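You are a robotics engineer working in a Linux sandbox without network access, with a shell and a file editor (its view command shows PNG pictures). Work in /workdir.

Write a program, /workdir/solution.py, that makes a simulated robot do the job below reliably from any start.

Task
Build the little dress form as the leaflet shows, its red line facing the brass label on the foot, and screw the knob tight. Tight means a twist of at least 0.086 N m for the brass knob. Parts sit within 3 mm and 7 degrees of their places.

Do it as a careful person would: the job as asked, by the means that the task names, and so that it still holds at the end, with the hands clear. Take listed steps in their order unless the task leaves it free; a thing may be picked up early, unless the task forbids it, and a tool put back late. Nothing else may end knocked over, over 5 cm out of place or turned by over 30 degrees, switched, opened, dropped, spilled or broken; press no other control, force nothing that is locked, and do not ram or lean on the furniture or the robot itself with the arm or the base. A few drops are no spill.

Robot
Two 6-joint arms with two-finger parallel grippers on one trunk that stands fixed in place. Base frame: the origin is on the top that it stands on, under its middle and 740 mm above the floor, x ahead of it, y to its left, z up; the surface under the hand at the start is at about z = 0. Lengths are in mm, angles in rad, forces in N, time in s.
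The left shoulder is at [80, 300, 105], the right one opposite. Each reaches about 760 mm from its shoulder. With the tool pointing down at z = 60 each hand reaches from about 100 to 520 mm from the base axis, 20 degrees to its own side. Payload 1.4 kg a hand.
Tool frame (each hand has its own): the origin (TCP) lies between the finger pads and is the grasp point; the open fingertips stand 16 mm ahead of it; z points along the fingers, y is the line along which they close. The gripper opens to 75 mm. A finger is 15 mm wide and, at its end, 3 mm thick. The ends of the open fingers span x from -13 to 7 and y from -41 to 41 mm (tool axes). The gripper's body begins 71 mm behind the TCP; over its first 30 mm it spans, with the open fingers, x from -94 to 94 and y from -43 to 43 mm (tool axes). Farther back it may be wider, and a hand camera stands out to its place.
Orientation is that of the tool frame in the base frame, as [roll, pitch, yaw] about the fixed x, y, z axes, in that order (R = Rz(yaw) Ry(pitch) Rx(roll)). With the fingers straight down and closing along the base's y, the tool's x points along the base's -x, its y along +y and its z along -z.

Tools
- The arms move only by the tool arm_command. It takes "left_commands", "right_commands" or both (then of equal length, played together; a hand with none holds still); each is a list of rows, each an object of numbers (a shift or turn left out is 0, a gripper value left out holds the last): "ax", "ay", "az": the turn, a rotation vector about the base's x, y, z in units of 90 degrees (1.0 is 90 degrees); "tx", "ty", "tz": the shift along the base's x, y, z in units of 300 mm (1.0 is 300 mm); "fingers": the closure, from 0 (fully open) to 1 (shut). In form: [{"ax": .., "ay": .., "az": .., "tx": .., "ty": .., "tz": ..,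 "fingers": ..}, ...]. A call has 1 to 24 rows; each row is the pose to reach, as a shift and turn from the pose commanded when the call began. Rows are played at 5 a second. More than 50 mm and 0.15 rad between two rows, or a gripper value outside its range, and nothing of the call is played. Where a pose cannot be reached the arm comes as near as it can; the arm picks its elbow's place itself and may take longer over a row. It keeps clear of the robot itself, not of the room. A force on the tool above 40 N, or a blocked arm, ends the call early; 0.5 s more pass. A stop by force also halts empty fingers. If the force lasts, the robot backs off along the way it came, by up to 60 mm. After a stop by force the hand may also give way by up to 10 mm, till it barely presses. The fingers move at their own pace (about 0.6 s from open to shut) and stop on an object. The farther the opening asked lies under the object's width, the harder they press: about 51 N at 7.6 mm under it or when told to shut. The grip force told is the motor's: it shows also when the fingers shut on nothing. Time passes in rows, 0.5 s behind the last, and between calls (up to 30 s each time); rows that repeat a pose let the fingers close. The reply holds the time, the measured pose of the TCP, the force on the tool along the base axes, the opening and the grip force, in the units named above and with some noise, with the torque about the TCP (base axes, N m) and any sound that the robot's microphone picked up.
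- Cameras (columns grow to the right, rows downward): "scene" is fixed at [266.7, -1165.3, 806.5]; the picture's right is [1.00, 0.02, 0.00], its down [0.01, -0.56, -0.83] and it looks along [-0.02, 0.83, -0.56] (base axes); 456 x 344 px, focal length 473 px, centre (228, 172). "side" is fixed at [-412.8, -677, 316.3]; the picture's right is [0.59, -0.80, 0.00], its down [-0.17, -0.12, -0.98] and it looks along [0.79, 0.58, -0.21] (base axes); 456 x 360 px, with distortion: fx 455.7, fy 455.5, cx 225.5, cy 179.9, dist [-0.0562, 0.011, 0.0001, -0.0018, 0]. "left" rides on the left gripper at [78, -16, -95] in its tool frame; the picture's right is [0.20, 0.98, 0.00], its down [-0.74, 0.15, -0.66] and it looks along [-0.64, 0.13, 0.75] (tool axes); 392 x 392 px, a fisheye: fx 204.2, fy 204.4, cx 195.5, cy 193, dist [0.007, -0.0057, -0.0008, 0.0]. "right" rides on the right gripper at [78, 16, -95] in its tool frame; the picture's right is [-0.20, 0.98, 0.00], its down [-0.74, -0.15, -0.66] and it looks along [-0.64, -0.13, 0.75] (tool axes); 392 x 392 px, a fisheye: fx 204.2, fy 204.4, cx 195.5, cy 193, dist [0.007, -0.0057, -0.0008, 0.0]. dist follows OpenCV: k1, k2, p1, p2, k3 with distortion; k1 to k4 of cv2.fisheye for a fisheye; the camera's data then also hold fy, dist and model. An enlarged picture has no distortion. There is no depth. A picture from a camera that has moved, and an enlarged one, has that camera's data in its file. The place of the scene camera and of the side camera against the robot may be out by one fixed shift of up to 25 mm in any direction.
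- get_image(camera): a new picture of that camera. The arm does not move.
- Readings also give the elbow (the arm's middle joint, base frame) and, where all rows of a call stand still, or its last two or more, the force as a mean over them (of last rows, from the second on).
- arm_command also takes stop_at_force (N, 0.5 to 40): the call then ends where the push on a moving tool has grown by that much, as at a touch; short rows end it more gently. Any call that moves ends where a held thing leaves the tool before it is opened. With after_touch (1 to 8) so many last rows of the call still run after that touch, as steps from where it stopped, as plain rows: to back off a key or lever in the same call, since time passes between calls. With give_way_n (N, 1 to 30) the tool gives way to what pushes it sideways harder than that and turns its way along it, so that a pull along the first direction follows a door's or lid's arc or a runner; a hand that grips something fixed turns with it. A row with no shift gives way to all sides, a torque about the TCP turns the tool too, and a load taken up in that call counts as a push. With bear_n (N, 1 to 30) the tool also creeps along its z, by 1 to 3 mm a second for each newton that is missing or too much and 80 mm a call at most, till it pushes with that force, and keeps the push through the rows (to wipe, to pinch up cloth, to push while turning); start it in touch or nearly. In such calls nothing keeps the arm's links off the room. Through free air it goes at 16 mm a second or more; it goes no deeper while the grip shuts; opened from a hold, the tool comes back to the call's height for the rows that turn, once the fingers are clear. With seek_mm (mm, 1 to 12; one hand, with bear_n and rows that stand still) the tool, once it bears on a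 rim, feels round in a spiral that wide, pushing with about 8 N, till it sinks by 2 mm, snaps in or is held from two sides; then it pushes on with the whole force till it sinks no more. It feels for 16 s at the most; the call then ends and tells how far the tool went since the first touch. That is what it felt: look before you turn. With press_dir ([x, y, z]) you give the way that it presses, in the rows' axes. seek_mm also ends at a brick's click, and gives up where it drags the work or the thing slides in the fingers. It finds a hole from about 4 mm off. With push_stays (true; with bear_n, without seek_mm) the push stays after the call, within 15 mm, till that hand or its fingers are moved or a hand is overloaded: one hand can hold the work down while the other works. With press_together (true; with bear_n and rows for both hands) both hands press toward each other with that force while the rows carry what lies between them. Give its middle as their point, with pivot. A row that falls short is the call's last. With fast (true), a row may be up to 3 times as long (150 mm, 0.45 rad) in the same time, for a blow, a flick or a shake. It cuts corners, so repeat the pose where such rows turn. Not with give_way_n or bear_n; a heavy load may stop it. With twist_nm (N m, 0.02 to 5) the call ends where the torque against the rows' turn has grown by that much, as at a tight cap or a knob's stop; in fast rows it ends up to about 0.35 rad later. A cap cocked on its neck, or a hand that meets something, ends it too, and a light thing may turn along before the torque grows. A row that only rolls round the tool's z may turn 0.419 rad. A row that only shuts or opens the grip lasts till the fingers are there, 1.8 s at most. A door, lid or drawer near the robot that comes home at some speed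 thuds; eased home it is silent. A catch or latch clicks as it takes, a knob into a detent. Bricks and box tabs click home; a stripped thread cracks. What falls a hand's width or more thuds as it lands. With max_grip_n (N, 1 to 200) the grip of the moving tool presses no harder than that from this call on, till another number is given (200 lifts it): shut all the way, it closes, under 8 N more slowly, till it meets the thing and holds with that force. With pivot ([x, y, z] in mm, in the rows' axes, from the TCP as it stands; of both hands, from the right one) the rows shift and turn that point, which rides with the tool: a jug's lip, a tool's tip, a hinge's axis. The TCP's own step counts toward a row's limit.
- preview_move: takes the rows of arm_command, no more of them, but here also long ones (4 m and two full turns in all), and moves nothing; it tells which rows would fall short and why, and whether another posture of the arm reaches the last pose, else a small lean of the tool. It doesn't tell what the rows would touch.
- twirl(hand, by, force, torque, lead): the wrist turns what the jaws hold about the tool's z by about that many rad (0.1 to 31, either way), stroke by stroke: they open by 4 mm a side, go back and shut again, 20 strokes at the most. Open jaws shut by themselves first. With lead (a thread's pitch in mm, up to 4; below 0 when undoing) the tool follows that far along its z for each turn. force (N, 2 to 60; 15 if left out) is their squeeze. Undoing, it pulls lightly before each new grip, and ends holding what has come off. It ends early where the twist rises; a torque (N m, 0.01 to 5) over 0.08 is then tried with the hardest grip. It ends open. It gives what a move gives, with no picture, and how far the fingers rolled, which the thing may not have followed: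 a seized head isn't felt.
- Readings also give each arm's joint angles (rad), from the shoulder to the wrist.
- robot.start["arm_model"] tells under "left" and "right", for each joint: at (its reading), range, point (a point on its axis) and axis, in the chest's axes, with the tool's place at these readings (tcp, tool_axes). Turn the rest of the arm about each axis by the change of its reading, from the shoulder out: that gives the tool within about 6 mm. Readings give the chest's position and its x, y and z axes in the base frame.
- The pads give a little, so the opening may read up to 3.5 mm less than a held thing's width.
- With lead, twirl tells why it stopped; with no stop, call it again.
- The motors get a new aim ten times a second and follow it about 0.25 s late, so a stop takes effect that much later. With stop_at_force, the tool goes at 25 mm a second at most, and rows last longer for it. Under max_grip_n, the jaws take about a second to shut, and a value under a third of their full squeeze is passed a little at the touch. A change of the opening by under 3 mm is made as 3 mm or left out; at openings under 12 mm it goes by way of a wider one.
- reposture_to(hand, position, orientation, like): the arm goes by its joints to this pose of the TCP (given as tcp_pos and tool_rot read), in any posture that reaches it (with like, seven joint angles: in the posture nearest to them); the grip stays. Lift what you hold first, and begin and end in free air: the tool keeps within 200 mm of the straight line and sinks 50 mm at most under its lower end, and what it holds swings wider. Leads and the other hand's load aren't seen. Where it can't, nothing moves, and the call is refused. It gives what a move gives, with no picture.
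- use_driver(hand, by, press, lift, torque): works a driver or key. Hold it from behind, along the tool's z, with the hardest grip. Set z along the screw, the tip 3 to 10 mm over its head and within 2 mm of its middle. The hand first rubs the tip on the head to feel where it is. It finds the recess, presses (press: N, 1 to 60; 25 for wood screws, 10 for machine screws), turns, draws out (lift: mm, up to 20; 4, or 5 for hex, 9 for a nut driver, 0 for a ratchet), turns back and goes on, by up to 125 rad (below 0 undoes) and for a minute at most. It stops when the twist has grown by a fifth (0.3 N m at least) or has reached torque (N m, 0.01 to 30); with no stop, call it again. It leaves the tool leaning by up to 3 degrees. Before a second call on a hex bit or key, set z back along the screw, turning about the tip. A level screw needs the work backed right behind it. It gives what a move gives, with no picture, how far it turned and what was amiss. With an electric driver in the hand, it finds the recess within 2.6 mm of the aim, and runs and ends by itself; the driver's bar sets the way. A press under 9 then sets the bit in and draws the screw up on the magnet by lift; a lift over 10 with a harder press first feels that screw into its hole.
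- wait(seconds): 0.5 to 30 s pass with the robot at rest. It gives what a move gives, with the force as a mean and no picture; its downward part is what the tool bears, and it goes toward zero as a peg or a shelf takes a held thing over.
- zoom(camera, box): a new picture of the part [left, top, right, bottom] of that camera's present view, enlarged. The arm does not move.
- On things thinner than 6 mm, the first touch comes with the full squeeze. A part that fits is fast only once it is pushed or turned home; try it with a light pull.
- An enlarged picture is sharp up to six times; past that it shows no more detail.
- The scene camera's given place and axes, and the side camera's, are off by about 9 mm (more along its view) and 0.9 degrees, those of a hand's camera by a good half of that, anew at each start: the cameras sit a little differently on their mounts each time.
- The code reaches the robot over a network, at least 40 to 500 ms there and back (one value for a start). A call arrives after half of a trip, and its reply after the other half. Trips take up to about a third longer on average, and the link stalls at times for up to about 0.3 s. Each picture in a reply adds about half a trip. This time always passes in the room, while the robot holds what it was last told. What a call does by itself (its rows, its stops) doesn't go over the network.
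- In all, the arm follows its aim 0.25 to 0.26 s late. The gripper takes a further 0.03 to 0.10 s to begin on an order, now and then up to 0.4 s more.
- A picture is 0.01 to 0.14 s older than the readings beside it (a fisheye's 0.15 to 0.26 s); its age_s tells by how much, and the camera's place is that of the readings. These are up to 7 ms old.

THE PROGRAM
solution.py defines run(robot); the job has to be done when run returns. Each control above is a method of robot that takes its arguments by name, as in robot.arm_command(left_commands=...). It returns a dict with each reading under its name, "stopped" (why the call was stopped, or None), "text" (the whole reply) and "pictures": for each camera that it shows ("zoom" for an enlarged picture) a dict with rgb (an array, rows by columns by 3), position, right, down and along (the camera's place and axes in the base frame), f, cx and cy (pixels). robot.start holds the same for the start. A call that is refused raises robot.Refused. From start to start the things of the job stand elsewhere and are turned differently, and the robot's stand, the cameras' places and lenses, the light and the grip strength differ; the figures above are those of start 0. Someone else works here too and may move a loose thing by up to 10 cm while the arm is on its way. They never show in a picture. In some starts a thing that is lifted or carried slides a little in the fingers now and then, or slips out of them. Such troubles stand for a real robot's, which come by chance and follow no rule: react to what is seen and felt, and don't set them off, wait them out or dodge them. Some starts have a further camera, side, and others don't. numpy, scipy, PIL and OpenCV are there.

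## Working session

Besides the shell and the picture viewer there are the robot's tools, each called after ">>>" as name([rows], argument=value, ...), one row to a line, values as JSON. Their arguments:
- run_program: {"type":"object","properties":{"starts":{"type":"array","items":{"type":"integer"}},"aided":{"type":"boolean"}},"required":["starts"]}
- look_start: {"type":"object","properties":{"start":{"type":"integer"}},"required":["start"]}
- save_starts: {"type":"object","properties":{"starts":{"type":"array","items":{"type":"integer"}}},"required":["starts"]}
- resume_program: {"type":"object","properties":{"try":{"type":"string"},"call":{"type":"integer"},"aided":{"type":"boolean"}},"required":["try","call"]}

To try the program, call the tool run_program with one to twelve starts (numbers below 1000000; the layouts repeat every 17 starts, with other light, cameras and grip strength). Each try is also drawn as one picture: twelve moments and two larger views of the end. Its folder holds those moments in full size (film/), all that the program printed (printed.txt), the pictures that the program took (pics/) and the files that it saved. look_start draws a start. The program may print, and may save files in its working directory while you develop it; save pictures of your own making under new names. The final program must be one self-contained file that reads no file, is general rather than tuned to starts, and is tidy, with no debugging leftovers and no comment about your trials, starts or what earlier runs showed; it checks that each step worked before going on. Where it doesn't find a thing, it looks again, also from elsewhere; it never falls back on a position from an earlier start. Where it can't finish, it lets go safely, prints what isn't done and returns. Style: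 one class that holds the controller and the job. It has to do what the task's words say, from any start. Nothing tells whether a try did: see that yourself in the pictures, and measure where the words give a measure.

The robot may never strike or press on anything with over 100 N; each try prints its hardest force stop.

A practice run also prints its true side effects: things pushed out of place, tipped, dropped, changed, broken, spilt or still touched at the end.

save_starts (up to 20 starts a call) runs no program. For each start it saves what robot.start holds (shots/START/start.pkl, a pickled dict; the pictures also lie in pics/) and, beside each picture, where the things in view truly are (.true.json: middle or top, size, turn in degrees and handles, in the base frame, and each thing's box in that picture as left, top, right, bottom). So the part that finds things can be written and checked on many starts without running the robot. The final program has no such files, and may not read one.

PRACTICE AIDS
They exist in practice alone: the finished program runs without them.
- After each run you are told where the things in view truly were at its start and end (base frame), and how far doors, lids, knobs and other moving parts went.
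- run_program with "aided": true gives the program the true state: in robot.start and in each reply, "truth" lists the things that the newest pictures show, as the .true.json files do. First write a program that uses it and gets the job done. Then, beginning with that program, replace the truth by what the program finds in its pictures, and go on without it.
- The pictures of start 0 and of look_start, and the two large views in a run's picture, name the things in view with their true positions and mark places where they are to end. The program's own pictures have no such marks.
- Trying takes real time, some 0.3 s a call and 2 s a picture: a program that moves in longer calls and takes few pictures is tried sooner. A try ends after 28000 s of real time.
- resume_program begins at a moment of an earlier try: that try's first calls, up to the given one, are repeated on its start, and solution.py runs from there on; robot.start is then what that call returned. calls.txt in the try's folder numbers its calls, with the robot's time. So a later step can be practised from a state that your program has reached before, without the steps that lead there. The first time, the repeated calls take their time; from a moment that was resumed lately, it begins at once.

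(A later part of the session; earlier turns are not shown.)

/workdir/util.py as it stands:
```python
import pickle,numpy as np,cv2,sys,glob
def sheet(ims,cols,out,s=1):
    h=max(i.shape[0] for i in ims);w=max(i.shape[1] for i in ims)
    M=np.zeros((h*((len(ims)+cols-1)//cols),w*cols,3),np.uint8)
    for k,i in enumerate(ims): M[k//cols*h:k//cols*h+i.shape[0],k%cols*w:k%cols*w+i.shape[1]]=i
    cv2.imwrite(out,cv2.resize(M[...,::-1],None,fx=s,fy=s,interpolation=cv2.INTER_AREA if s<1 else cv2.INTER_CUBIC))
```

```bash
cd /workdir; cat src/g_handle.py src/h_job.py src/z_run.py
```

```text
    # ------------------------------------------------------------ handling parts

    def hold(self, name, hand):
        """Notes that a part now rides with a tool."""
        (tool, of_tool), (part, of_part) = self.tool(hand), self.part(name)
        frame = inverse(tool) @ part
        self.believe(name, frame, IN_JAWS, of_part - adjoint(inverse(frame)) @ of_tool)
        self.holder[name], self.rested[name] = hand, part
        self.upset.add(name)

    def let_go(self, name):
        frame, jacobian = self.part(name)
        self.believe(name, frame, np.zeros(6), jacobian)
        hand = self.holder.pop(name)
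        self.set_jaws(hand, opening(self.gap(hand)))

    def lose(self, name):
        """Forgets where a part is, but for a hint where to look first."""
        self.hints[name] = self.part(name)[0][:3, 3]
        if name in self.holder:
            self.set_jaws(self.holder.pop(name), OPEN_GAP)
        for lost in self.built if name == 'foot' else [name]:
            del self.poses[lost]

    def lift(self, hand, height):
        return any(self.glide(hand, at(z=share * height) @ self.tool(hand)[0], 5, learn=0) for share in (1, 0.6, 0.3))

    def back_off(self, hand):
        tool = self.tool(hand)[0]
        return any(self.glide(hand, at(z=lift) @ tool @ at(z=-35), learn=0) for lift in (30, 12, 0))

    def reach_for(self, hand, tool):
        return any(self.travel(hand, self.angles_to(hand, at(z=lift) @ tool @ at(z=-35))) for lift in (30, 12, 0))

    def still_held(self, name):
        """Measures how a part sits in the jaws now; it is given up as lost if they are empty."""
        hand = self.holder[name]
        if self.gap(hand) < 2 or self.reading[hand + '_finger_force'] < 0.5:
            self.lose(name)
            return False
        for scale in (0.6, 5):
            self.doubt(name, scale * IN_JAWS)
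            if self.look_at(hand, [name], self.corners(name, 3 * scale + 6))[0]:
                break
        return True

    def bring(self, name, frame):
        """Carries a held part to a pose in free air, going on if it has only slid in the jaws."""
        hand = self.holder[name]
        for _ in range(3):
            around = {n: f[:2, 3] for n, f in self.poses.items() if n != name}
            arrived = self.approach(hand, frame @ inverse(self.poses[name]))
            if not self.still_held(name) or any(n not in self.poses or np.hypot(*(self.poses[n][:2, 3] - xy)) > 15
                                                for n, xy in around.items()):
                return False
            if arrived:
                return True
        return False

    def confirm(self, hand, name):
        """Measures a loose part closely; it is given up as lost if it is not near where it was."""
        for shift in (0.5, 5):
            self.doubt(name, on_table(self.poses[name], shift, shift / 50))
            if self.look_at(hand, [name], self.corners(name, 5 + shift))[0]:
                return True
        self.lose(name)
        return False

    def close_on(self, hand, name, width):
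        """Grips a part; if it is not felt between the jaws, they open again."""
        if name == 'ring':
            felt = self.close_on_felt(hand)
        else:
            self.set_jaws(hand, 0, 30)
            felt = -9 < self.gap(hand) - width < 3
        if felt:
            self.hold(name, hand)
        else:
            self.set_jaws(hand, opening(width))
            self.doubt(name, IN_JAWS if name in self.holder else on_table(self.poses[name], 3, 0.1))
        return felt

    def close_on_felt(self, hand):
        """Seeks the opening at which the ring is held, but not squashed so that its bore would bind."""
        gap = FELT_GAP
        for _ in range(12):
            self.set_jaws(hand, gap, 30)
            excess = self.reading[hand + '_finger_force'] - 1.55
            if abs(excess) < 0.6:
                return True
            gap += np.clip(excess / 4, -0.4, 0.4)
            self.set_jaws(hand, FELT_GAP + 10)
        return False

    def pick(self, name, plan):
        hand = plan.hand

        def grip(height):
            return withdrawn(self.poses[name] @ plan.grip, height, on_edge(name, self.poses[name]))

        self.park(self.other(hand))
        self.set_jaws(hand, opening(plan.width))
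        if not (self.approach(hand, grip(HOVER)) and self.confirm(hand, name)):
            return False
        if not (self.glide(hand, grip(HOVER - 10)) and self.glide(hand, grip(7), rest=2) and self.confirm(hand, name)
                and self.glide(hand, grip(0), 4) and self.close_on(hand, name, plan.width)):
            self.back_off(hand)
            return False
        self.glide(hand, at(z=HOVER) @ self.tool(hand)[0])
        return self.still_held(name)

    def set_down(self, name, place):
        hand = self.holder[name]
        if not (self.bring(name, at(z=HOVER) @ place) and self.glide(hand, at(z=8) @ place @ inverse(self.poses[name]), 10)):
            return False
        for _ in range(4):
            if self.press(hand, DOWN, 4, 2) < 8:
                break
        self.let_go(name)
        self.believe(name, place, on_table(place, 2, 0.04))
        self.back_off(hand)
        self.regain(hand)
        return True

    def put_aside(self, name):
        """Sets a held part down where it came from, or in a free place; failing that, the other hand takes it."""
        hand, home = self.holder[name], self.rested[name]
        self.park(self.other(hand))
        places = [home[None]] if home[2, 3] < 20 and self.room_at(name, home[:3, 3]) > 30 else []
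        places = np.concatenate(places + [self.free_places(name, lying) for lying in {False, name == 'knob'}])
        places = (places[:, None] @ at(yaw=np.arange(0, 360 if name in ROUND else 1, 15) * DEG)).reshape(-1, 4, 4)
        scores = self.rate(hand, places @ inverse(self.poses[name]), [0, HOVER], opening(self.gap(hand)), near=[])
        if scores.any():
            self.set_down(name, places[np.argmax(np.minimum(scores, 0.4))])
        else:
            self.hand_over(name)

    def hand_over(self, name):
        """Passes a held part to the other hand, which is the way to turn up one that has fallen on its head."""
        giver, plan = self.holder[name], self.meeting(name)
        taker = self.other(giver)
        require(plan, f'the hands cannot turn the {name} over')

        def grip(back):
            return self.part(name)[0] @ plan.grip @ at(z=-back)

        def in_sight():
            return self.still_held(name) and self.look_at(taker, [name], self.corners(name, 10))[0]

        self.park(taker)
        self.set_jaws(taker, opening(plan.width))
        if not (self.travel(giver, plan.offer) and self.still_held(name)
                and self.travel(taker, self.angles_to(taker, grip(70)))):
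            return
        taken = (all(in_sight() and self.glide(taker, grip(back), pace, rest=2) for back, pace in ((32, 12), (12, 6), (0, 4)))
                 and self.close_on(taker, name, plan.width))
        free = giver if taken else taker
        if taken:
            self.set_jaws(giver, opening(self.gap(giver)))
        self.glide(free, self.tool(free)[0] @ at(z=-35), 8, learn=0)
        self.park(free)
        if name in self.holder:
            self.still_held(name)

    # ------------------------------------------------------------ building

    def watch_from_aside(self, hand, target, postures=()):
        """Brings the other hand's camera to see a point at right angles to this hand's; returns the hands that see it."""
        across = unit(np.cross(self.tool(hand, True)[0][:3, 3] - target, [0, 0, 1]))
        found = self.take_view(self.other(hand), target + np.array([[0, 0, -25], [0, 0, 20]]), (-25, 60), (125, 420),
                               lambda toward: 1.5 * np.abs(toward @ across) + toward[:, 2].clip(max=0.1), postures)
        return [hand, self.other(hand)] if found else [hand]

    def watch(self, name, hands):
        """Measures a held part against the one whose peg takes it; true if a camera saw both."""
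        peg = PEG[name]
        tip = self.poses[peg] @ at(z=PEG_TIP[peg])
        around = carry(tip, np.array([[0, 0, -50.0]])) if peg in ('foot', 'shoulder') else self.corners(peg)
        pictures = {hand: self.picture(hand, np.vstack([self.corners(name), around])) for hand in hands}
        for fine in (False, True):
            self.doubt(name, 0.05 * IN_JAWS)
            self.doubt(peg, ON_STACK * (0.01 if peg == 'foot' else 0.2 if fine and peg == 'shoulder' else 0.05))
            seen = [[self.measure(n, hand, pictures[hand], fine=fine) for n in (name, peg)] for hand in hands]
        return any(map(all, seen))

    def align(self, name, turn, hands):
        """Steers a held part until it hangs just over its peg; every approach scatters, so it may take many."""
        def goal(height):
            seat, tip = self.seat(name)
            return seat @ at(z=tip + height, yaw=turn)

        def misplaced(height):
            miss = step_of(inverse(goal(height)) @ self.part(name)[0])
            off = np.hypot(*miss[:2]) + 4 * np.hypot(*miss[3:5]) + (name not in ROUND) * 8 * abs(miss[5])
            return max(off, abs(miss[2]) / 4)

        for attempt in range(40):
            allowed = 0.5 + 0.015 * attempt
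            pressed = attempt and misplaced(7.5) < allowed + 0.2
            if pressed:
                self.press(hands[0], unit((goal(1) - self.part(name)[0])[:3, 3]), 2, 2)
            if attempt % 8 == 0 or misplaced(2.5) < allowed:
                if not self.watch(name, hands):
                    self.doubt(PEG[name], ON_STACK)
                    if not (self.still_held(name) and self.watch(name, hands)):
                        return False
                if attempt and misplaced(2.5) < allowed + 0.1:
                    return True
            if pressed:
                self.lift(hands[0], 9)
                self.regain(hands[0])
            if not self.settle(hands[0], goal(7.5) @ inverse(self.poses[name]), max(0.3, 1 / (attempt + 1))):
                return False
        return False

    def lower(self, name, turn):
        """Slides an aligned part down its peg, twisting it a little if it catches; false if it does not go on."""
        hand = self.holder[name]
        seat, tip = self.seat(name)

        def height():
            return (inverse(seat) @ self.part(name)[0])[2, 3]

        def aside():
            return np.hypot(*(inverse(seat) @ self.part(name)[0])[:2, 3])

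        def onward(rows, force):
            return self.press(hand, unit((seat @ at(z=height() - 25) - self.part(name)[0])[:3, 3]), rows, force)

        onward(3, 2)
        for twist in [0] if name in ROUND else [0, 2.5, -2.5, 4, -4]:
            if height() > tip - ENTERED and aside() < 2.5:
                self.glide(hand, seat @ at(z=tip - 4.5, yaw=turn + twist * DEG) @ inverse(self.poses[name]), 3, learn=0)
                if tip - ENTERED < height() < tip - 2.3:
                    onward(2, 2)
        if height() > tip - ENTERED or aside() > 3.5:
            return False
        while height() > 1 and aside() < 4.5 and onward(int(np.clip(height() / 3.2 + 1, 2, 6)), 3) > 1:
            pass
        return aside() < 4.5 or height() < tip - 7

    def expect_seated(self, name):
        seat, (peg, of_peg) = self.seat(name)[0], self.part(PEG[name])
        self.believe(name, seat, [0.5, 0.5, 2.5, 0.03, 0.03, 0.03], adjoint(inverse(seat) @ peg) @ of_peg)

    def seek_on_stack(self, name, hands):
        """Measures a part that may lie on the stack; it counts as missing if it is not seen there."""
        self.expect_seated(name)
        for spread in (0, 1):
            self.doubt(name, spread * np.array([3, 3, 12, 0.12, 0.12, 0.1]))
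            pictures = {hand: self.picture(hand, self.corners(name, 12 + 20 * spread)) for hand in hands}
            for hand, picture in pictures.items():
                self.measure(PEG[name], hand, picture)
            seen = [self.measure(name, hand, picture, 0.65 + 0.1 * spread) for hand, picture in pictures.items()]
            if any(seen) and (inverse(self.seat(name)[0]) @ self.poses[name])[2, 3] > -3:
                return
        del self.poses[name]

    def seated(self, name):
        """Whether a part lies properly on the one below it; the knob at first rests on the end of its thread."""
        miss = step_of(inverse(self.seat(name)[0]) @ self.poses[name])
        return np.hypot(*miss[:2]) < 2 and -1.5 < miss[2] < (7.5 if name == 'knob' else 1.5) and np.hypot(*miss[3:5]) < 0.05

    def put_on(self, name):
        """Carries a held part to the stack and sets it on its peg."""
        hand = self.holder[name]
        seat, tip = self.seat(name)
        turns = self.spins(name, seat)
        tools = seat @ at(yaw=turns) @ inverse(self.poses[name])
        scores = self.rate(hand, tools, [0, tip + ARRIVAL[-1]], opening(self.gap(hand)), near=self.built[-2:] + [PEG[name]])
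        turn = turns[scores.argmax()]
        stops = seat @ at(z=tip + ARRIVAL, yaw=turn)
        room = room_in_joints(self.angles_to(hand, stops @ inverse(self.poses[name])))
        if not self.bring(name, stops[np.argmax(room.clip(max=0.05))]):
            return
        hands = self.watch_from_aside(hand, (seat @ at(z=tip))[:3, 3])
        for _ in range(6):
            if not self.align(name, turn, hands):
                break
            if self.lower(name, turn):
                self.hints[name] = seat[:3, 3]
                self.let_go(name)
                self.back_off(hand)
                self.regain(hand)
                return self.seek_on_stack(name, hands)
            self.lift(hand, 12)
            self.regain(hand)
            self.doubt(name, 0.5 * IN_JAWS)
            self.doubt(PEG[name], ON_STACK * (PEG[name] != 'foot'))
        self.lift(hand, 25)

    # ------------------------------------------------------------ screwing the knob

    def longest_stroke(self):
        """The hand, and its tool's poses against the upright knob, for the longest clockwise swing round it."""
        strokes = []
        for hand in SIDES:
            for tilt in (80, 70, 90):
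                tools = at(z=GRIP['knob'][0]) @ pointing(np.arange(180, -180, -5) * DEG, tilt * DEG) @ at(z=-9)
                able = self.rate(hand, at(*self.poses['knob'][:3, 3]) @ tools, [-5, 5], KNOB_GAP,
                                 near=['shoulder', 'neck', 'disc'], moved='knob') > 0.5
                strokes += [(hand, tools[first:last]) for first, last in runs_of(able)]
        hand, tools = max(strokes, key=lambda stroke: len(stroke[1]), default=(None, ()))
        require(len(tools) > 11, 'neither hand can turn the knob')
        spare = max(2, (len(tools) - 19) // 2)
        return hand, tools[spare:-spare]

    def knob_gap(self, hands):
        """Measures the top of the stack; returns the gap under the knob."""
        for spread in (0.5, 2, 5):
            for name in ORDER[-4:]:
                self.doubt(name, [spread, spread, spread / (1 if name == 'knob' else 10), 0.004, 0.004, 0.03])
            points = np.vstack([self.corners('knob'), self.corners('neck')])
            if any([all(self.look_at(hand, ['disc', 'neck', 'knob'], points)) for hand in hands]):
                return (inverse(self.poses['disc']) @ self.poses['knob'])[2, 3] - HEIGHT['disc']
        raise Unfinished('the knob is not seen on its stud')

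    def swing(self, hand, tools, pace=30, **options):
        """Moves a tool through poses that are given against the knob."""
        return self.follow(hand, list(self.angles_to(hand, at(*self.poses['knob'][:3, 3]) @ tools)), pace, **options)

    def go_to_knob(self, hand, tool):
        self.set_jaws(hand, KNOB_GAP)
        self.park(self.other(hand))
        require(self.reach_for(hand, at(*self.poses['knob'][:3, 3]) @ tool), 'there is no way to the knob')
        self.knob_gap([hand])
        self.glide(hand, at(*self.poses['knob'][:3, 3]) @ tool)

    def screw(self, hand, tools):
        """Turns the knob stroke by stroke, until it is down on the disc and has twice resisted the twist."""
        knob, middle = at(*self.poses['knob'][:3, 3]), len(tools) // 2
        self.go_to_knob(hand, tools[middle])
        hands = self.watch_from_aside(hand, knob[:3, 3], self.angles_to(hand, knob @ tools[::3]))
        lead = at(z=np.linspace(0, -0.3, len(tools)))
        reached, resisted = middle, 0
        for _ in range(900 // len(tools)):
            self.swing(hand, tools[reached::-1], 45)
            gap = self.knob_gap(hands)
            self.swing(hand, tools[:1], 4)
            self.set_jaws(hand, 0, 30)
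            if self.swing(hand, lead @ tools, learn=0, twist_nm=TWIST) and self.reading[hand + '_wrist_torque'][2] < 0.18:
                reached, resisted = len(tools) - 1, 0
            else:
                turned = np.abs(self.angles_to(hand, knob @ tools) - self.arms[hand].angles).sum(1).argmin()
                reached, resisted = max(0, turned - 3), resisted + (gap < 1)
                self.swing(hand, tools[reached:turned + 1][::-1], learn=0)
            self.set_jaws(hand, KNOB_GAP)
            if resisted == 2:
                return self.swing(hand, tools[np.linspace(reached, middle, 5).astype(int)])
        raise Unfinished('the knob does not get tight')

    def twists(self, hands):
        """Measures the whole stack from aside; returns by how much each keyed part is turned against the foot."""
        foot = self.poses['foot']

        def shows_turns(toward):
            x, y = unit(toward[:, :2] @ foot[:2, :2]).T
            return np.abs(x * y) * 2 + (y < -0.4) - np.abs(toward[:, 2] - 0.35)

        for hand in hands:
            if self.take_view(hand, (foot @ at(z=[10, 120, 230]))[:, :3, 3], (5, 50), (220, 420), shows_turns):
                self.doubt('foot', on_table(foot, 1, 0.04))
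                for name in KEYED:
                    self.doubt(name, [0.6, 0.6, 0.05, 0.002, 0.002, 0.1])
                if all([all(self.look_at(hand, names)) for names in (['foot'], KEYED[:3], KEYED[3:5], KEYED[5:])]):
                    turns = np.array([yaw_of(inverse(self.poses['foot']) @ self.poses[name]) for name in KEYED])
                    return wrapped(2 * turns) / 2
            self.park(hand)
        raise Unfinished('the stack cannot be seen for the last check')

    def straighten(self, hand, tool):
        """Screwing twists the stack by the play of its tenons; rocking the knob less and less takes that out."""
        for allowed in (4, 4.5, 5, 5.5, 6, 6):
            self.back_off(hand)
            self.park(hand)
            turns = self.twists([self.other(hand), hand] * 3)
            if np.abs(turns).max() < allowed * DEG:
                return
            self.go_to_knob(hand, tool)
            self.knob_gap([hand])
            self.swing(hand, tool[None], 4)
            self.set_jaws(hand, 0, 10)
            stops = np.array([turns[-1], 13 * DEG, -9 * DEG, 4.5 * DEG, 0]) - turns[-1]
            for first, last in zip(stops, stops[1:]):
                self.swing(hand, at(yaw=np.linspace(first, last, 8)[1:]) @ tool, learn=0)
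            self.set_jaws(hand, KNOB_GAP)
            self.swing(hand, at(yaw=np.linspace(stops[-1], 0, 5)) @ tool)
        raise Unfinished('the sections are not in line')

    # ------------------------------------------------------------ the job

    def add(self, name):
        """Takes a part from the table and sets it on the stack; after a failed step it starts anew."""
        for _ in range(24):
            self.find_missing()
            if name in self.holder:
                self.put_aside(name)
            elif self.seated(name):
                self.built.append(name)
                return
            elif name in self.unread:
                self.examine(name)
            else:
                plan = self.plan(name)
                require(plan, f'neither hand can bring the {name} to the stack')
                if not self.pick(name, plan):
                    continue
                if plan.way == 'stack':
                    self.put_on(name)
                elif plan.way == 'table':
                    self.set_down(name, plan.place)
                else:
                    self.hand_over(name)
        raise Unfinished(f'the {name} does not go on')

    def build(self):
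        if not self.poses:
            self.survey()
        for name in ORDER[len(self.built):]:
            self.add(name)
        hand, tools = self.longest_stroke()
        self.screw(hand, tools)
        self.straighten(hand, tools[len(tools) // 2])

    def withdraw(self):
        """Sets down whatever is still held, and takes both hands out of the way."""
        for name in list(self.holder) * 4:
            if name in self.holder:
                self.put_aside(name)
        for hand in SIDES:
            if hand not in self.holder.values():
                self.set_jaws(hand, opening(self.gap(hand)))
                if self.clearance(hand, self.arms[hand].angles[None], self.gap(hand))[0] < 20:
                    self.back_off(hand)
                self.park(hand)


def run(robot):
    job = DressForm(robot)
    for step in (job.build, job.withdraw):
        try:
            step()
        except (Unfinished, robot.Refused) as trouble:
            left = [name for name in ORDER if name not in job.built]
            print(f'Not done: {trouble}.', f'Not on the stack: {", ".join(left)}.' if left else '')
```

```bash
cd /workdir; cat src/f_find.py; cat dev/trace.py dev/full.py dev/r1.py t17.py
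```

```text
    # ------------------------------------------------------------ finding the parts

    def loose(self):
        """The parts that stand on the table by themselves."""
        return [name for name in ORDER if name not in self.built[1:] and name not in self.holder]

    def missing(self):
        return [name for name in self.loose() if name not in self.poses]

    def past_robot(self, hand, points):
        """Which points in the base frame no link of the robot hides from a hand's camera."""
        eye, other = self.tool(hand, True)[0][:3, 3], self.other(hand)
        own = [part[:11] for part in self.balls(hand, self.arms[hand].angles)]
        middles, radii = (np.concatenate(group) for group in zip(
            own, self.balls(other, self.arms[other].angles, loaded=False), (BODY_BALLS[:, :3], BODY_BALLS[:, 3])))
        ray = points - eye
        along = (unit(ray) @ (middles - eye).T).clip(0, np.linalg.norm(ray, axis=1)[:, None])
        square = ((middles - eye) ** 2).sum(1) - 2 * along * (unit(ray) @ (middles - eye).T) + along ** 2
        return (square > radii ** 2).all(1)

    def open_table(self, hand, picture):
        """A mask of the pixels that look down at the table past the robot and the known parts."""
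        camera = self.tool(hand, True)[0]
        pixels = np.stack(np.meshgrid(*[np.arange(0.5, size, 2) for size in picture.size]), -1)
        sight = rays(picture, pixels.reshape(-1, 2))
        drop = -sight @ camera[2, :3]
        free = (drop > 0.3) & shows(picture, pixels, 1).ravel()
        points = sight[free] * (camera[2, 3] / drop[free])[:, None]
        free[free] = self.unblocked(points, self.blockers(hand)) & self.past_robot(hand, carry(camera, points))
        mask = cv2.resize(free.reshape(pixels.shape[:2]).astype(np.float32), picture.size.tolist())
        return cv2.erode(mask, np.ones((3, 3)))

    def candidates(self, hand, picture):
        """Spots where a missing part's paint shows amid the table's: (score, name, x, y), the best first."""
        camera, mask, found = self.tool(hand, True)[0], self.open_table(hand, picture), []
        near = np.hypot(np.linalg.norm(CELLS - camera[:2, 3], axis=-1), camera[2, 3]) < 500
        table = likeness(picture.colour, PAINT['table'], 5)
        for name in self.missing():
            paint, height, inner, outer = MARKS[name]
            paints = [paint, 'cream'] if name in self.upset and name in SECTIONS else [paint]
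            painted = np.max([likeness(picture.colour, PAINT[paint]) for paint in paints], 0)
            layers = np.dstack([painted * (1 - table) * mask, table * mask, mask])
            own, bare, seen = from_above(picture, camera, layers, height)
            own, bare, seen = ring_mean(own, 0, inner), ring_mean(bare, outer, outer + 12), ring_mean(seen, outer, outer + 12)
            bare /= seen + 0.01
            score = own * np.minimum(bare, 0.8) * (near & (own > 0.45) & (seen > 0.4))
            peaks = (score > 0) & (score == cv2.dilate(score, np.ones((15, 15))))
            peaks &= bare > (0.6 if len(self.missing()) > 2 else 0.4)
            found += sorted(((score[i, j], name, *CELLS[i, j]) for i, j in np.argwhere(peaks)), reverse=True)[:3]
        return sorted(found, reverse=True)

    def fit_anew(self, name, spot, hand, picture):
        """The best fit of a part that rests on the table near a spot; after a fall it may lie or lean anyhow."""
        blockers, upset = self.blockers(hand), name in self.upset

        def trial(seed, leaning):
            slack = leaning * np.array([3, 3, 3, 0.15, 0.15, 0.15])
            self.believe(name, seed, on_table(seed, 6, 0.2) + slack)
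            frame, jacobian = self.in_view(name, hand)
            del self.poses[name]
            return Record(name=name, seed=seed, slack=slack, frame=frame, cov=jacobian @ self.cov @ jacobian.T)

        def judged(t, change):
            t.fit = self.match(name, t.frame, t.cov, picture, blockers, change)
            t.quality = t.fit.quality - 0.04 * t.slack.any() if t.fit and t.fit.share > 0.7 else 0
            if name == 'foot' and t.quality and not self.label_shown(t.frame @ pose(t.fit.change), picture, blockers):
                t.quality *= 0.8
            return t

        results = []
        for tip in [0] + TIPS[name] * (upset or name == 'knob'):
            trials = [trial(at(*spot) @ rest, upset) for rest in resting_poses(name, self.shapes[name], tip)]
            found = [(t, *self.search(name, t.frame, t.cov, picture, blockers, 400)) for t in trials]
            for t, change, _ in sorted(found, key=lambda f: -f[2])[:4]:
                results += [judged(trial(t.seed, leaning), change) for leaning in {False, upset}]
        return max(results, key=lambda t: t.quality)

    def colours_on(self, solid, faces, across, frame, picture, blockers, squareness):
        """The colours along strips through those of a solid's faces that the camera sees squarely enough."""
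        points = carry(frame, solid.centres[faces, None] + np.outer(across, [1, 0, 0]))
        middles = points[:, len(across) // 2]
        facing = -(solid.normals[faces] @ frame[:3, :3].T * unit(middles)).sum(1)
        seen = (facing > squareness) & shows(picture, project(picture, middles))
        for i in (0, len(across) // 2, -1):
            seen &= self.unblocked(points[:, i], blockers)
        return sample(picture.colour, project(picture, points))[seen]

    def label_shown(self, frame, picture, blockers):
        """Whether the brass label lies where this pose of the foot has it."""
        colours = self.colours_on(self.shapes['foot'][2], [-1], np.arange(-20, 21, 5), frame, picture, blockers, 0.2)
        return likeness(colours, PAINT['label']).sum() > 5.4

    def front_shown(self, name, hand, picture):
        """1 if the red line is on the side where a section's pose has it, -1 if it is not, and 0 if that is unclear."""
        solid, frame, blockers = self.shapes[name][0], self.in_view(name, hand)[0], self.blockers(hand, name)
        line = np.flatnonzero((solid.paints == PAINT['red']) & (np.roll(solid.paints, 1) == PAINT['cream']))
        votes = []
        for side, faces in ((1, line), (-1, line - 20)):
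            strips = self.colours_on(solid, faces, np.arange(-7, 8), frame, picture, blockers, 0.55)
            cream = (likeness(strips, PAINT['cream'], 16) > 0.5).sum(1)
            contrast = np.sort(strips[..., 2])[:, 10] - strips[:, 3:12, 2].min(1)
            votes += [side] * ((contrast > 0.3) & (cream > 5)).sum() + [-side] * ((contrast < 0.2) & (cream > 12)).sum()
        return np.sign(sum(votes)) * (len(votes) > 1 and len(set(votes)) == 1)

    def examine(self, name):
        """Looks squarely at one of a section's long sides, to tell its front from its back by the red line."""
        frame = self.poses[name]
        points = (frame @ at(x=[-25, 25], z=10))[:, :3, 3]
        hands = sorted(SIDES, key=lambda hand: -SIDES[hand] * frame[1, 3])

        def squarely(toward):
            free = np.min([self.room_at(name, points.mean(0) + way * toward) for way in (45, 70, 100, 140)], 0) > 8
            return 2 * np.abs(toward @ frame[:3, 1]).clip(max=0.9) + free + toward @ whim

        for attempt, hand in enumerate(hands * 5):
            whim = 0.06 * attempt * self.random.normal(size=3)
            self.park(self.other(hand))
            if not self.take_view(hand, points, (15, 85), (150, 330), squarely):
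                continue
            self.doubt(name, on_table(frame, 1, 0.03))
            picture = self.picture(hand, self.corners(name))
            seen = self.measure(name, hand, picture)
            if seen is False:
                return self.lose(name)
            front = seen and self.front_shown(name, hand, picture)
            if front == -1:
                flip = at(y=2 * self.shapes[name][0].middle[1], yaw=np.pi)
                self.believe(name, self.poses[name] @ flip, on_table(frame, 1.5, 0.03), adjoint(flip) @ self.part(name)[1])
                self.measure(name, hand, picture)
            if front:
                return self.unread.discard(name)
        raise Unfinished(f'the red line of the {name} cannot be made out')

    def discover(self, hand, picture):
        """Looks closely at whatever may be a missing part, and takes it in if its shape is clear."""
        spots = self.candidates(hand, picture)
        while spots:
            spot = np.array(spots[0][2:])
            here = [s for s in spots if np.hypot(*(s[2:] - spot)) < 32]
            spots = [s for s in spots if s not in here]
            here = [s for s in here if s[1] not in self.poses]
            if not here:
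                continue
            box = np.meshgrid(*np.outer([1, 1], [-1, 1]) * (max(MARKS[s[1]][3] for s in here) + 5), [0, 45])
            close = self.picture(hand, np.stack(box, -1).reshape(-1, 3) + [*spot, 0])
            best = max((self.fit_anew(s[1], s[2:], hand, close) for s in here), key=lambda trial: trial.quality)
            if best.quality > 0.7:
                self.hints[best.name] = np.r_[spot, 0]
            if best.quality > 0.8:
                self.believe(best.name, best.seed, on_table(best.seed, 100, 1) + best.slack)
                self.absorb(best.fit, self.in_view(best.name, hand)[1])
                self.unread |= {best.name} & set(KEYED[1:])
                for name in self.built[1:] if best.name == 'foot' else ():
                    self.expect_seated(name)

    def review(self, hand, picture):
        """Checks the loose parts in a wide picture and seeks the missing ones; true if none had moved."""
        eye, gone = self.tool(hand, True)[0][:3, 3], []
        distances = {name: np.linalg.norm(self.poses[name][:3, 3] - eye) for name in self.loose() if name in self.poses}
        for name in sorted(distances, key=lambda n: distances[n] / MARKS[n][3]):
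            if (distances[name] < 500 and self.past_robot(hand, self.corners(name)).all()
                    and self.measure(name, hand, picture) is False):
                gone.append(name)
        gone = [name for name in gone if self.look_at(hand, [name], self.corners(name, 12))[0] is False]
        gone = [name for name in gone if name != 'foot' or len(self.built) < 4]
        for name in gone:
            self.lose(name)
        if self.missing():
            self.discover(hand, picture)
        return not gone

    def survey(self):
        """Looks over the whole table, which also calibrates the arms and shows where the cards stand."""
        views = []
        for hand, arm in self.arms.items():
            self.regain(hand)
            data = self.robot.get_image(camera=hand)['pictures'][hand]
            arm.table = np.median(log_colour(data['rgb'])[20:150, 60:330].reshape(-1, 3), 0)
            arm.lens = as_picture(data, arm.table)
            self.glide(hand, at(x=-40, z=55) @ self.tool(hand)[0] @ at(pitch=-0.2))
        for hand, side in SIDES.items():
            for x, y, yaw, tilt in SURVEY:
                if self.travel(hand, angles_for(hand, at(x, y * side, 180) @ pointing(yaw * side * DEG, tilt * DEG))):
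                    picture = self.picture(hand)
                    self.review(hand, picture)
                    views.append((hand, self.arms[hand].angles, picture, self.open_table(hand, picture)))
            self.park(hand)
        self.map_table(views)

    def map_table(self, views):
        """Finds the cards and the side wall: they hide the table's top in all the wide pictures."""
        layers = 0
        for hand, angles, picture, mask in views:
            camera = true_tool(hand, angles, self.arms[hand].errors) @ true_mount(hand, self.arms[hand].errors)
            layers += from_above(picture, camera, np.dstack([likeness(picture.colour, PAINT['table']) * mask, mask]), 0)
        hidden, xs, ys = layers[0] < 0.42 * layers[1], CELLS[:, 0, 0], CELLS[0, :, 1]
        beside = hidden[(xs > 60) & (xs < 420)].mean(0) > 0.7
        self.wall = ys[beside & (ys > 450)].min(initial=ys[-1])
        deep = cv2.erode(np.uint8(hidden), np.ones((150 // CELL, 1)), anchor=(0, 0)) > 0
        fronts = np.where(deep & ~beside & (xs[:, None] > 380), xs[:, None], 999).min(0)
        self.cards = []
        for first, last in runs_of(fronts < 680):
            if last - first > 60 // CELL:
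                fronts[first:last] = median_filter(fronts[first:last], 200 // CELL)  # a part may stand before a card
                pieces = np.array_split(np.arange(first, last), (last - first) * CELL // 100 + 1)
                self.cards += [(fronts[piece].min() - 5, ys[piece[0]] - 3, ys[piece[-1]] + 3) for piece in pieces]

    def find_missing(self):
        """Seeks each missing part near where it was last seen, then all over the table, from ever other sides."""
        for attempt in range(60):
            if not self.missing():
                return
            name = self.missing()[0]
            if attempt > 11 and len(self.built) > 1:
                self.upset.add(name)
            fell_on_stack = name == ORDER[len(self.built)] and attempt % 6 == 1
            hint = self.hints.get(name)
            if hint is None or attempt % 12 > 5:
                hint = self.random.uniform([100, -520, 0], [560, 520, 0])
            if fell_on_stack:
                points, limits = (self.seat(name)[0] @ at(z=[-20, 50]))[:, :3, 3], [(5, 40), (160, 320)]
            else:
                points, limits = hint[None] * [1, 1, 0], [(42, 66), (240, 360)]
            side = unit(self.random.normal(size=3) * [1, 1, 0])
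            for hand in sorted(SIDES, key=lambda h: -SIDES[h] * points[0, 1] + self.random.normal() * 100):
                self.park(self.other(hand))
                if self.take_view(hand, points, *limits, lambda toward: toward @ side):
                    if fell_on_stack:
                        self.seek_on_stack(name, [hand])
                    self.review(hand, self.picture(hand))
                    break
        require(not self.missing(), 'not found: ' + ', '.join(self.missing()))

import time
LOG=open('log.txt','w',buffering=1)
VIEWS=open('views.pkl','wb')
def log(*a): print(*a,file=LOG)
class Counted:
    def __init__(s,robot): s._r=robot;s.calls=0;s.start=robot.start;s.Refused=robot.Refused
    def __getattr__(s,k):
        def f(**a):
            s.calls+=1;return getattr(s._r,k)(**a)
        return f
SKIP=('send','take_reading','settle','robot','reading','last','fits','tried','shapes','finger','palm','line','views','older','used')
class Traced(DressForm):
    def __init__(s,robot):
        super().__init__(Counted(robot))
        if 'STATE' in globals():
            import base64,zlib
            s.robot.calls,d=pickle.loads(zlib.decompress(base64.b64decode(STATE)));s.__dict__.update(d);s.upset|=set(s.rested)
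    def mark(s):
        import zlib
        open('state%d.pkl'%s.robot.calls,'wb').write(zlib.compress(pickle.dumps((s.robot.calls,{k:v for k,v in s.__dict__.items() if k not in SKIP}))));return '#%d'%s.robot.calls
    depth=0;shots=0;keep=True;fits=[];last=None;line=[]
    def say(s,*a):
        s.flush();log('%6.0f'%s.reading['clock'],' '*s.depth+' '.join(str(x) for x in a))
    def flush(s,keep=0):
        if s.last is not None: s.last.fits,s.last.line=s.fits,s.line;s.older=s.older+[s.last]
        s.last=None;s.fits=[];s.line=[]
        while len(s.older)>keep:
            p=s.older[0];s.older=s.older[1:]
            if s.keep: cv2.imwrite('p%03d.jpg'%p.shot,drawn(p,p.fits)[...,::-1],[1,88])
            log('      ',' '*s.depth+'p%03d'%p.shot,' '.join(p.line))
    older=[]
    def picture(s,hand,points=None):
        s.flush(1);s.shots+=1;s.last=super().picture(hand,points);s.last.shot=s.shots;s.last.call=s.robot.calls;s.line=[hand[0]];return s.last
    def match(s,*a):
        f=super().match(*a);s.tried.append(f);return f
    tried=[];record=True
    def measure(s,name,hand,picture,least=0.55,fine=False):
        shape='stud' if fine and name=='shoulder' and name in s.built else None;s.tried=[];s.used=None;s.jumped=False
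        if s.record:
            frame,J=s.in_view(name,hand);ids={id(x):(n,i) for n,v in s.shapes.items() for i,x in enumerate(v) if n!='stud'};ids[id(s.finger)]='finger';ids[id(s.palm)]='palm'
            rec=(picture.call,name,shape,hand,name in s.holder,frame,J@s.cov@J.T,[(ids[id(x)],b.astype(np.float32),g) for x,b,g in s.blockers(hand,name)],s.arms[hand].table,s.leeway(name))
        s.inside=True;r=super().measure(name,hand,picture,least,fine);s.inside=False
        f=s.used or max([f for f in s.tried if f],key=lambda f:f.quality,default=None)
        if f and s.record and picture.lens is None: pickle.dump(rec+(f.quality,f.change),VIEWS);VIEWS.flush()
        if f:
            if picture is s.last: s.fits=[g for g in s.fits if getattr(g,'name',0)!=name]+[f]
            else: picture.fits=[g for g in picture.fits if getattr(g,'name',0)!=name]+[f]
            f.name=name;(s.line if picture is s.last else picture.line).append('%s%s %.2f'%({True:'~' if s.jumped else '',False:'!',None:'?'}[r],(shape or name)[:4],f.quality))
        return r
    inside=False
    def doubt(s,name,spread):
        s.jumped=s.inside;super().doubt(name,spread)
    def absorb(s,fit,J):
        s.used=fit;super().absorb(fit,J)
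    def take_reading(s,reply):
        super().take_reading(reply)
        if reply.get('stopped'): s.say('STOPPED',reply['stopped'])
        if 'out of reach' in reply['text']: s.say('OUT OF REACH')
        for l in reply['text'].split('\n'):
            if 'sound' in l.lower() or 'heard' in l.lower(): s.say('SOUND',l[:150])
    def rel(s,name):
        return (step_of(inverse(s.seat(name)[0])@s.part(name)[0]@at(yaw=0 if name not in ROUND+('plate',) else -np.round(yaw_of(inverse(s.seat(name)[0])@s.part(name)[0])/(15*DEG))*15*DEG))*[1,1,1,57.3,57.3,57.3])
    def watch(s,name,hands):
        r=super().watch(name,hands);s.say('watch',r,s.rel(name),'F',s.reading[hands[0]+'_contact_force']);return r
    def seek_on_stack(s,name,hands):
        super().seek_on_stack(name,hands);s.say('seated',name in s.poses and s.seated(name),name in s.poses and s.rel(name))
    def set_jaws(s,hand,gap,force=200):
        r=super().set_jaws(hand,gap,force)
        if force<100: s.say('gap',s.gap(hand),s.reading[hand+'_finger_force'])
        return r
    def press(s,hand,*a,**k):
        r=super().press(hand,*a,**k);n=[n for n in s.holder if s.holder[n]==hand];s.say('press',a[1:],k or '','%.1f'%r,n and 'foot' in s.poses and s.rel(n[0]),'F',s.reading[hand+'_contact_force']);return r
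    def glide(s,hand,tool,pace=15.,**k):
        r=super().glide(hand,tool,pace,**k);n=[n for n in s.holder if s.holder[n]==hand]
        if pace==3 or not r: s.say('glide',r,n and 'foot' in s.poses and s.rel(n[0]),'F',s.reading[hand+'_contact_force'])
        return r
    def plan(s,name):
        m=s.mark();p=super().plan(name)
        s.say('plan',name,m,s.poses[name][:3,3],p and '%s tilt %d w %.0f score %.2f'%(p.hand,180-tilt_of(p.grip)/DEG,p.width,p.score),p and p.way,p and p.way=='table' and p.place[:2,3]);return p
def traced(name,always):
    f=getattr(DressForm,name)
    def g(s,*a,**k):
        if always: s.say(name,*[x for x in a if isinstance(x,str)],s.mark());s.depth+=1
        r=f(s,*a,**k)
        if always: s.depth-=1
        if r is False or (r is None and name in('viewpoint','route')): s.say(name,'FAILED',*[x for x in a if isinstance(x,str)])
        return r
    setattr(Traced,name,g)
for n in 'pick set_down put_on lose survey screw hand_over put_aside examine'.split():
    if hasattr(DressForm,n): traced(n,True)
for n in 'move settle align lower still_held take_view route confirm'.split():
    if hasattr(DressForm,n): traced(n,False)
def logged(name,fmt):
    f=getattr(DressForm,name)
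    def g(s,*a,**k):
        r=f(s,*a,**k);x=fmt(s,r,a,k)
        if x: s.say(name,*x)
        return r
    setattr(Traced,name,g)
logged('knob_gap',lambda s,r,a,k:['%.2f'%r,s.poses['knob'][:3,3],len(a[0])])
logged('twists',lambda s,r,a,k:[r/DEG,'foot %.1f'%(yaw_of(s.poses['foot'])/DEG),(inverse(s.poses['foot'])@s.poses['shoulder'])[:2,3]])
logged('swing',lambda s,r,a,k:'twist_nm' in k and [r,s.reading[a[0]+'_wrist_torque'],s.reading[a[0]+'_contact_force'],s.mark()])
traced('straighten',True)
def _fit_anew(s,name,spot,hand,picture):
    s.tried=[];t=DressForm.fit_anew(s,name,spot,hand,picture)
    if t.quality>.5: s.fits.append(t.fit)
    s.line.append('<%s %d,%d q%.2f t%d%s>'%(name[:4],*spot,t.quality,tilt_of(t.seed)/DEG,'L'*int(t.slack.any())));return t
Traced.fit_anew=_fit_anew
logged('map_table',lambda s,r,a,k:[s.wall,np.array(s.cards).tolist()])
_move=Traced.move
def _move2(s,hand,goal,pace=40.):
    r=_move(s,hand,goal,pace)
    if r:
        e=s.arms[hand].errors;d=(true_tool(hand,s.arms[hand].angles,e)-true_tool(hand,goal,e))[:3,3]
        if np.linalg.norm(d)>7: s.say('arrive',hand,d)
    return r
Traced.move=_move2

def _front(s,name,hand,picture):
    r=DressForm.front_shown(s,name,hand,picture)
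    solid,frame,bl=s.shapes[name][0],s.in_view(name,hand)[0],s.blockers(hand,name)
    line=np.flatnonzero((solid.paints==PAINT['red'])&(np.roll(solid.paints,1)==PAINT['cream']));o=[]
    for faces in(line,line-20):
        st=s.colours_on(solid,faces,np.arange(-7,8),frame,picture,bl,.55);o+=[np.sort(st[...,2])[:,10]-st[:,3:12,2].min(1),(likeness(st,PAINT['cream'],16)>.5).sum(1)]
    e=inverse(frame)[:3,3];s.say('front',name,r,'sq %.2f d %d'%(unit(e)[1],np.linalg.norm(e)),*o);return r
Traced.front_shown=_front
logged('meeting',lambda s,r,a,k:[r and 'score %.0f w %.0f tilt %d at %s'%(r.score,r.width,180-tilt_of(r.grip)/DEG,tool_at(s.holder[a[0]],r.offer)[:3,3])])

def truths(s):
    return {short(t['name']):t for cam in ('scene',) for t in s.robot.get_image(camera=cam).get('truth',[])}
class Full(Traced):
    def lose(s,name):
        t=truths(s).get(name);s.say('TRUE',name,'held' if name in s.holder else '',s.part(name)[0][:3,3],t and (t['centre'],t['yaw'],'tilt',t['tilt']));super().lose(name)
def run(robot):
    s=Full(robot);t=time.process_time()
    for step in (s.build,s.withdraw):
        try: step()
        except (Unfinished,robot.Refused) as e: print('NOT DONE',e);s.say('NOT DONE',e)
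    s.say('end',s.mark(),'cpu %d'%(time.process_time()-t))
def run(robot):
    s=Full(robot)
    for n in list(s.holder): s.still_held(n)
    try: s.add(ORDER[len(s.built)])
    except (Unfinished,robot.Refused) as e: print('NOT DONE',e);s.say('NOT DONE',e)
    s.say('end',s.mark())
exec(open('sim.py').read())
s=fake(0)
def recs(d):
    f=open(d+'/views.pkl','rb')
    while True:
        try: yield pickle.load(f)
        except EOFError: return
import functools,os
@functools.cache
def files(d):
    calls=[int(l.split()[0]) for l in open(d+'/calls.txt') if 'zoom' in l]
    return dict(zip(calls,sorted(glob.glob(d+'/pics/*_zoom.png'),key=lambda f:int(os.path.basename(f).split('_')[0]))))
def pic_of(d,r,cache={}):
    key=(d,r[0])
    if key not in cache:
        cache.clear();f=files(d)[r[0]];j=json.load(open(f[:-3]+'json'));j['rgb']=cv2.imread(f)[...,::-1];cache[key]=as_picture(j,r[8])
    return cache[key]
def blockers(r):
    return [(s.finger if i=='finger' else s.palm if i=='palm' else s.shapes[i[0]][i[1]],b.astype(float),g) for i,b,g in r[7]]
if __name__=='__main__':
  REV={'32':('bust','waist'),'40':('waist','shoulder','midriff')}
  out=[]
  for d in sorted(glob.glob('runs/03[68]_start*')):
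    k=d.split('start')[1];seen=set()
    for r in recs(d):
        n=r[1]
        if n not in KEYED[1:] or r[2] or r[10]<.75 or (r[0],n) in seen or r[0]>900: continue
        seen.add((r[0],n))
        try: pic=pic_of(d,r)
        except KeyError: continue
        frame=r[5]@pose(r[11]);B=blockers(r);solid=s.shapes[n][0]
        line=np.flatnonzero((solid.paints==PAINT['red'])&(np.roll(solid.paints,1)==PAINT['cream']))
        for back,faces in enumerate((line,line-20)):
            pts=carry(frame,solid.centres[faces,None]+np.outer(np.arange(-9,10),[1,0,0]));mid=pts[:,9]
            facing=-(solid.normals[faces]@frame[:3,:3].T*unit(mid)).sum(1);px=project(pic,pts)
            ok=(facing>.1)&shows(pic,px).all(1)&s.unblocked(pts[:,4],B)&s.unblocked(pts[:,14],B)&s.unblocked(mid,B)
            c=sample(pic.colour,px)
            for i in np.flatnonzero(ok):
                out.append((int(k),n,r[0],bool(back)==(n in REV.get(k,())),facing[i],np.linalg.norm(px[i,11]-px[i,7]),np.linalg.norm(mid[i]),pic.focal[0],c[i]))
  pickle.dump(out,open('lines.pkl','wb'));print(len(out))
```

```bash
cd /workdir; cat lg sh.py; W=170 ./lg 048 41 | awk '$1+0>=780 && $1+0<=990 || /^ +p[0-9]/' | sed -n '/put_on bust/,/seated/p' | head -120
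```

```text
#!/bin/bash
# lg RUN START [pattern]
grep -v '^ *p[0-9]' $(printf 'runs/%03d_start%s' $1 $2)/log.txt | grep -E "${3:-.}" | cut -c1-${W:-125}
import sys,glob,cv2
from util import sheet
ims=[];d=None
for a in sys.argv[1:]:
    if '_' in a: d='runs/%03d_start%s'%(int(a.split('_')[0]),a.split('_')[1])
    else: ims.append(cv2.imread('%s/p%03d.jpg'%(d,int(a)))[...,::-1])
sheet(ims,min(3,len(ims)) if len(ims)!=4 else 2,'v/a.png',0.66 if len(ims)>2 else 1)./lg: line 3: printf: 048: invalid octal number
grep: runs/004_start41/log.txt: No such file or directory
```

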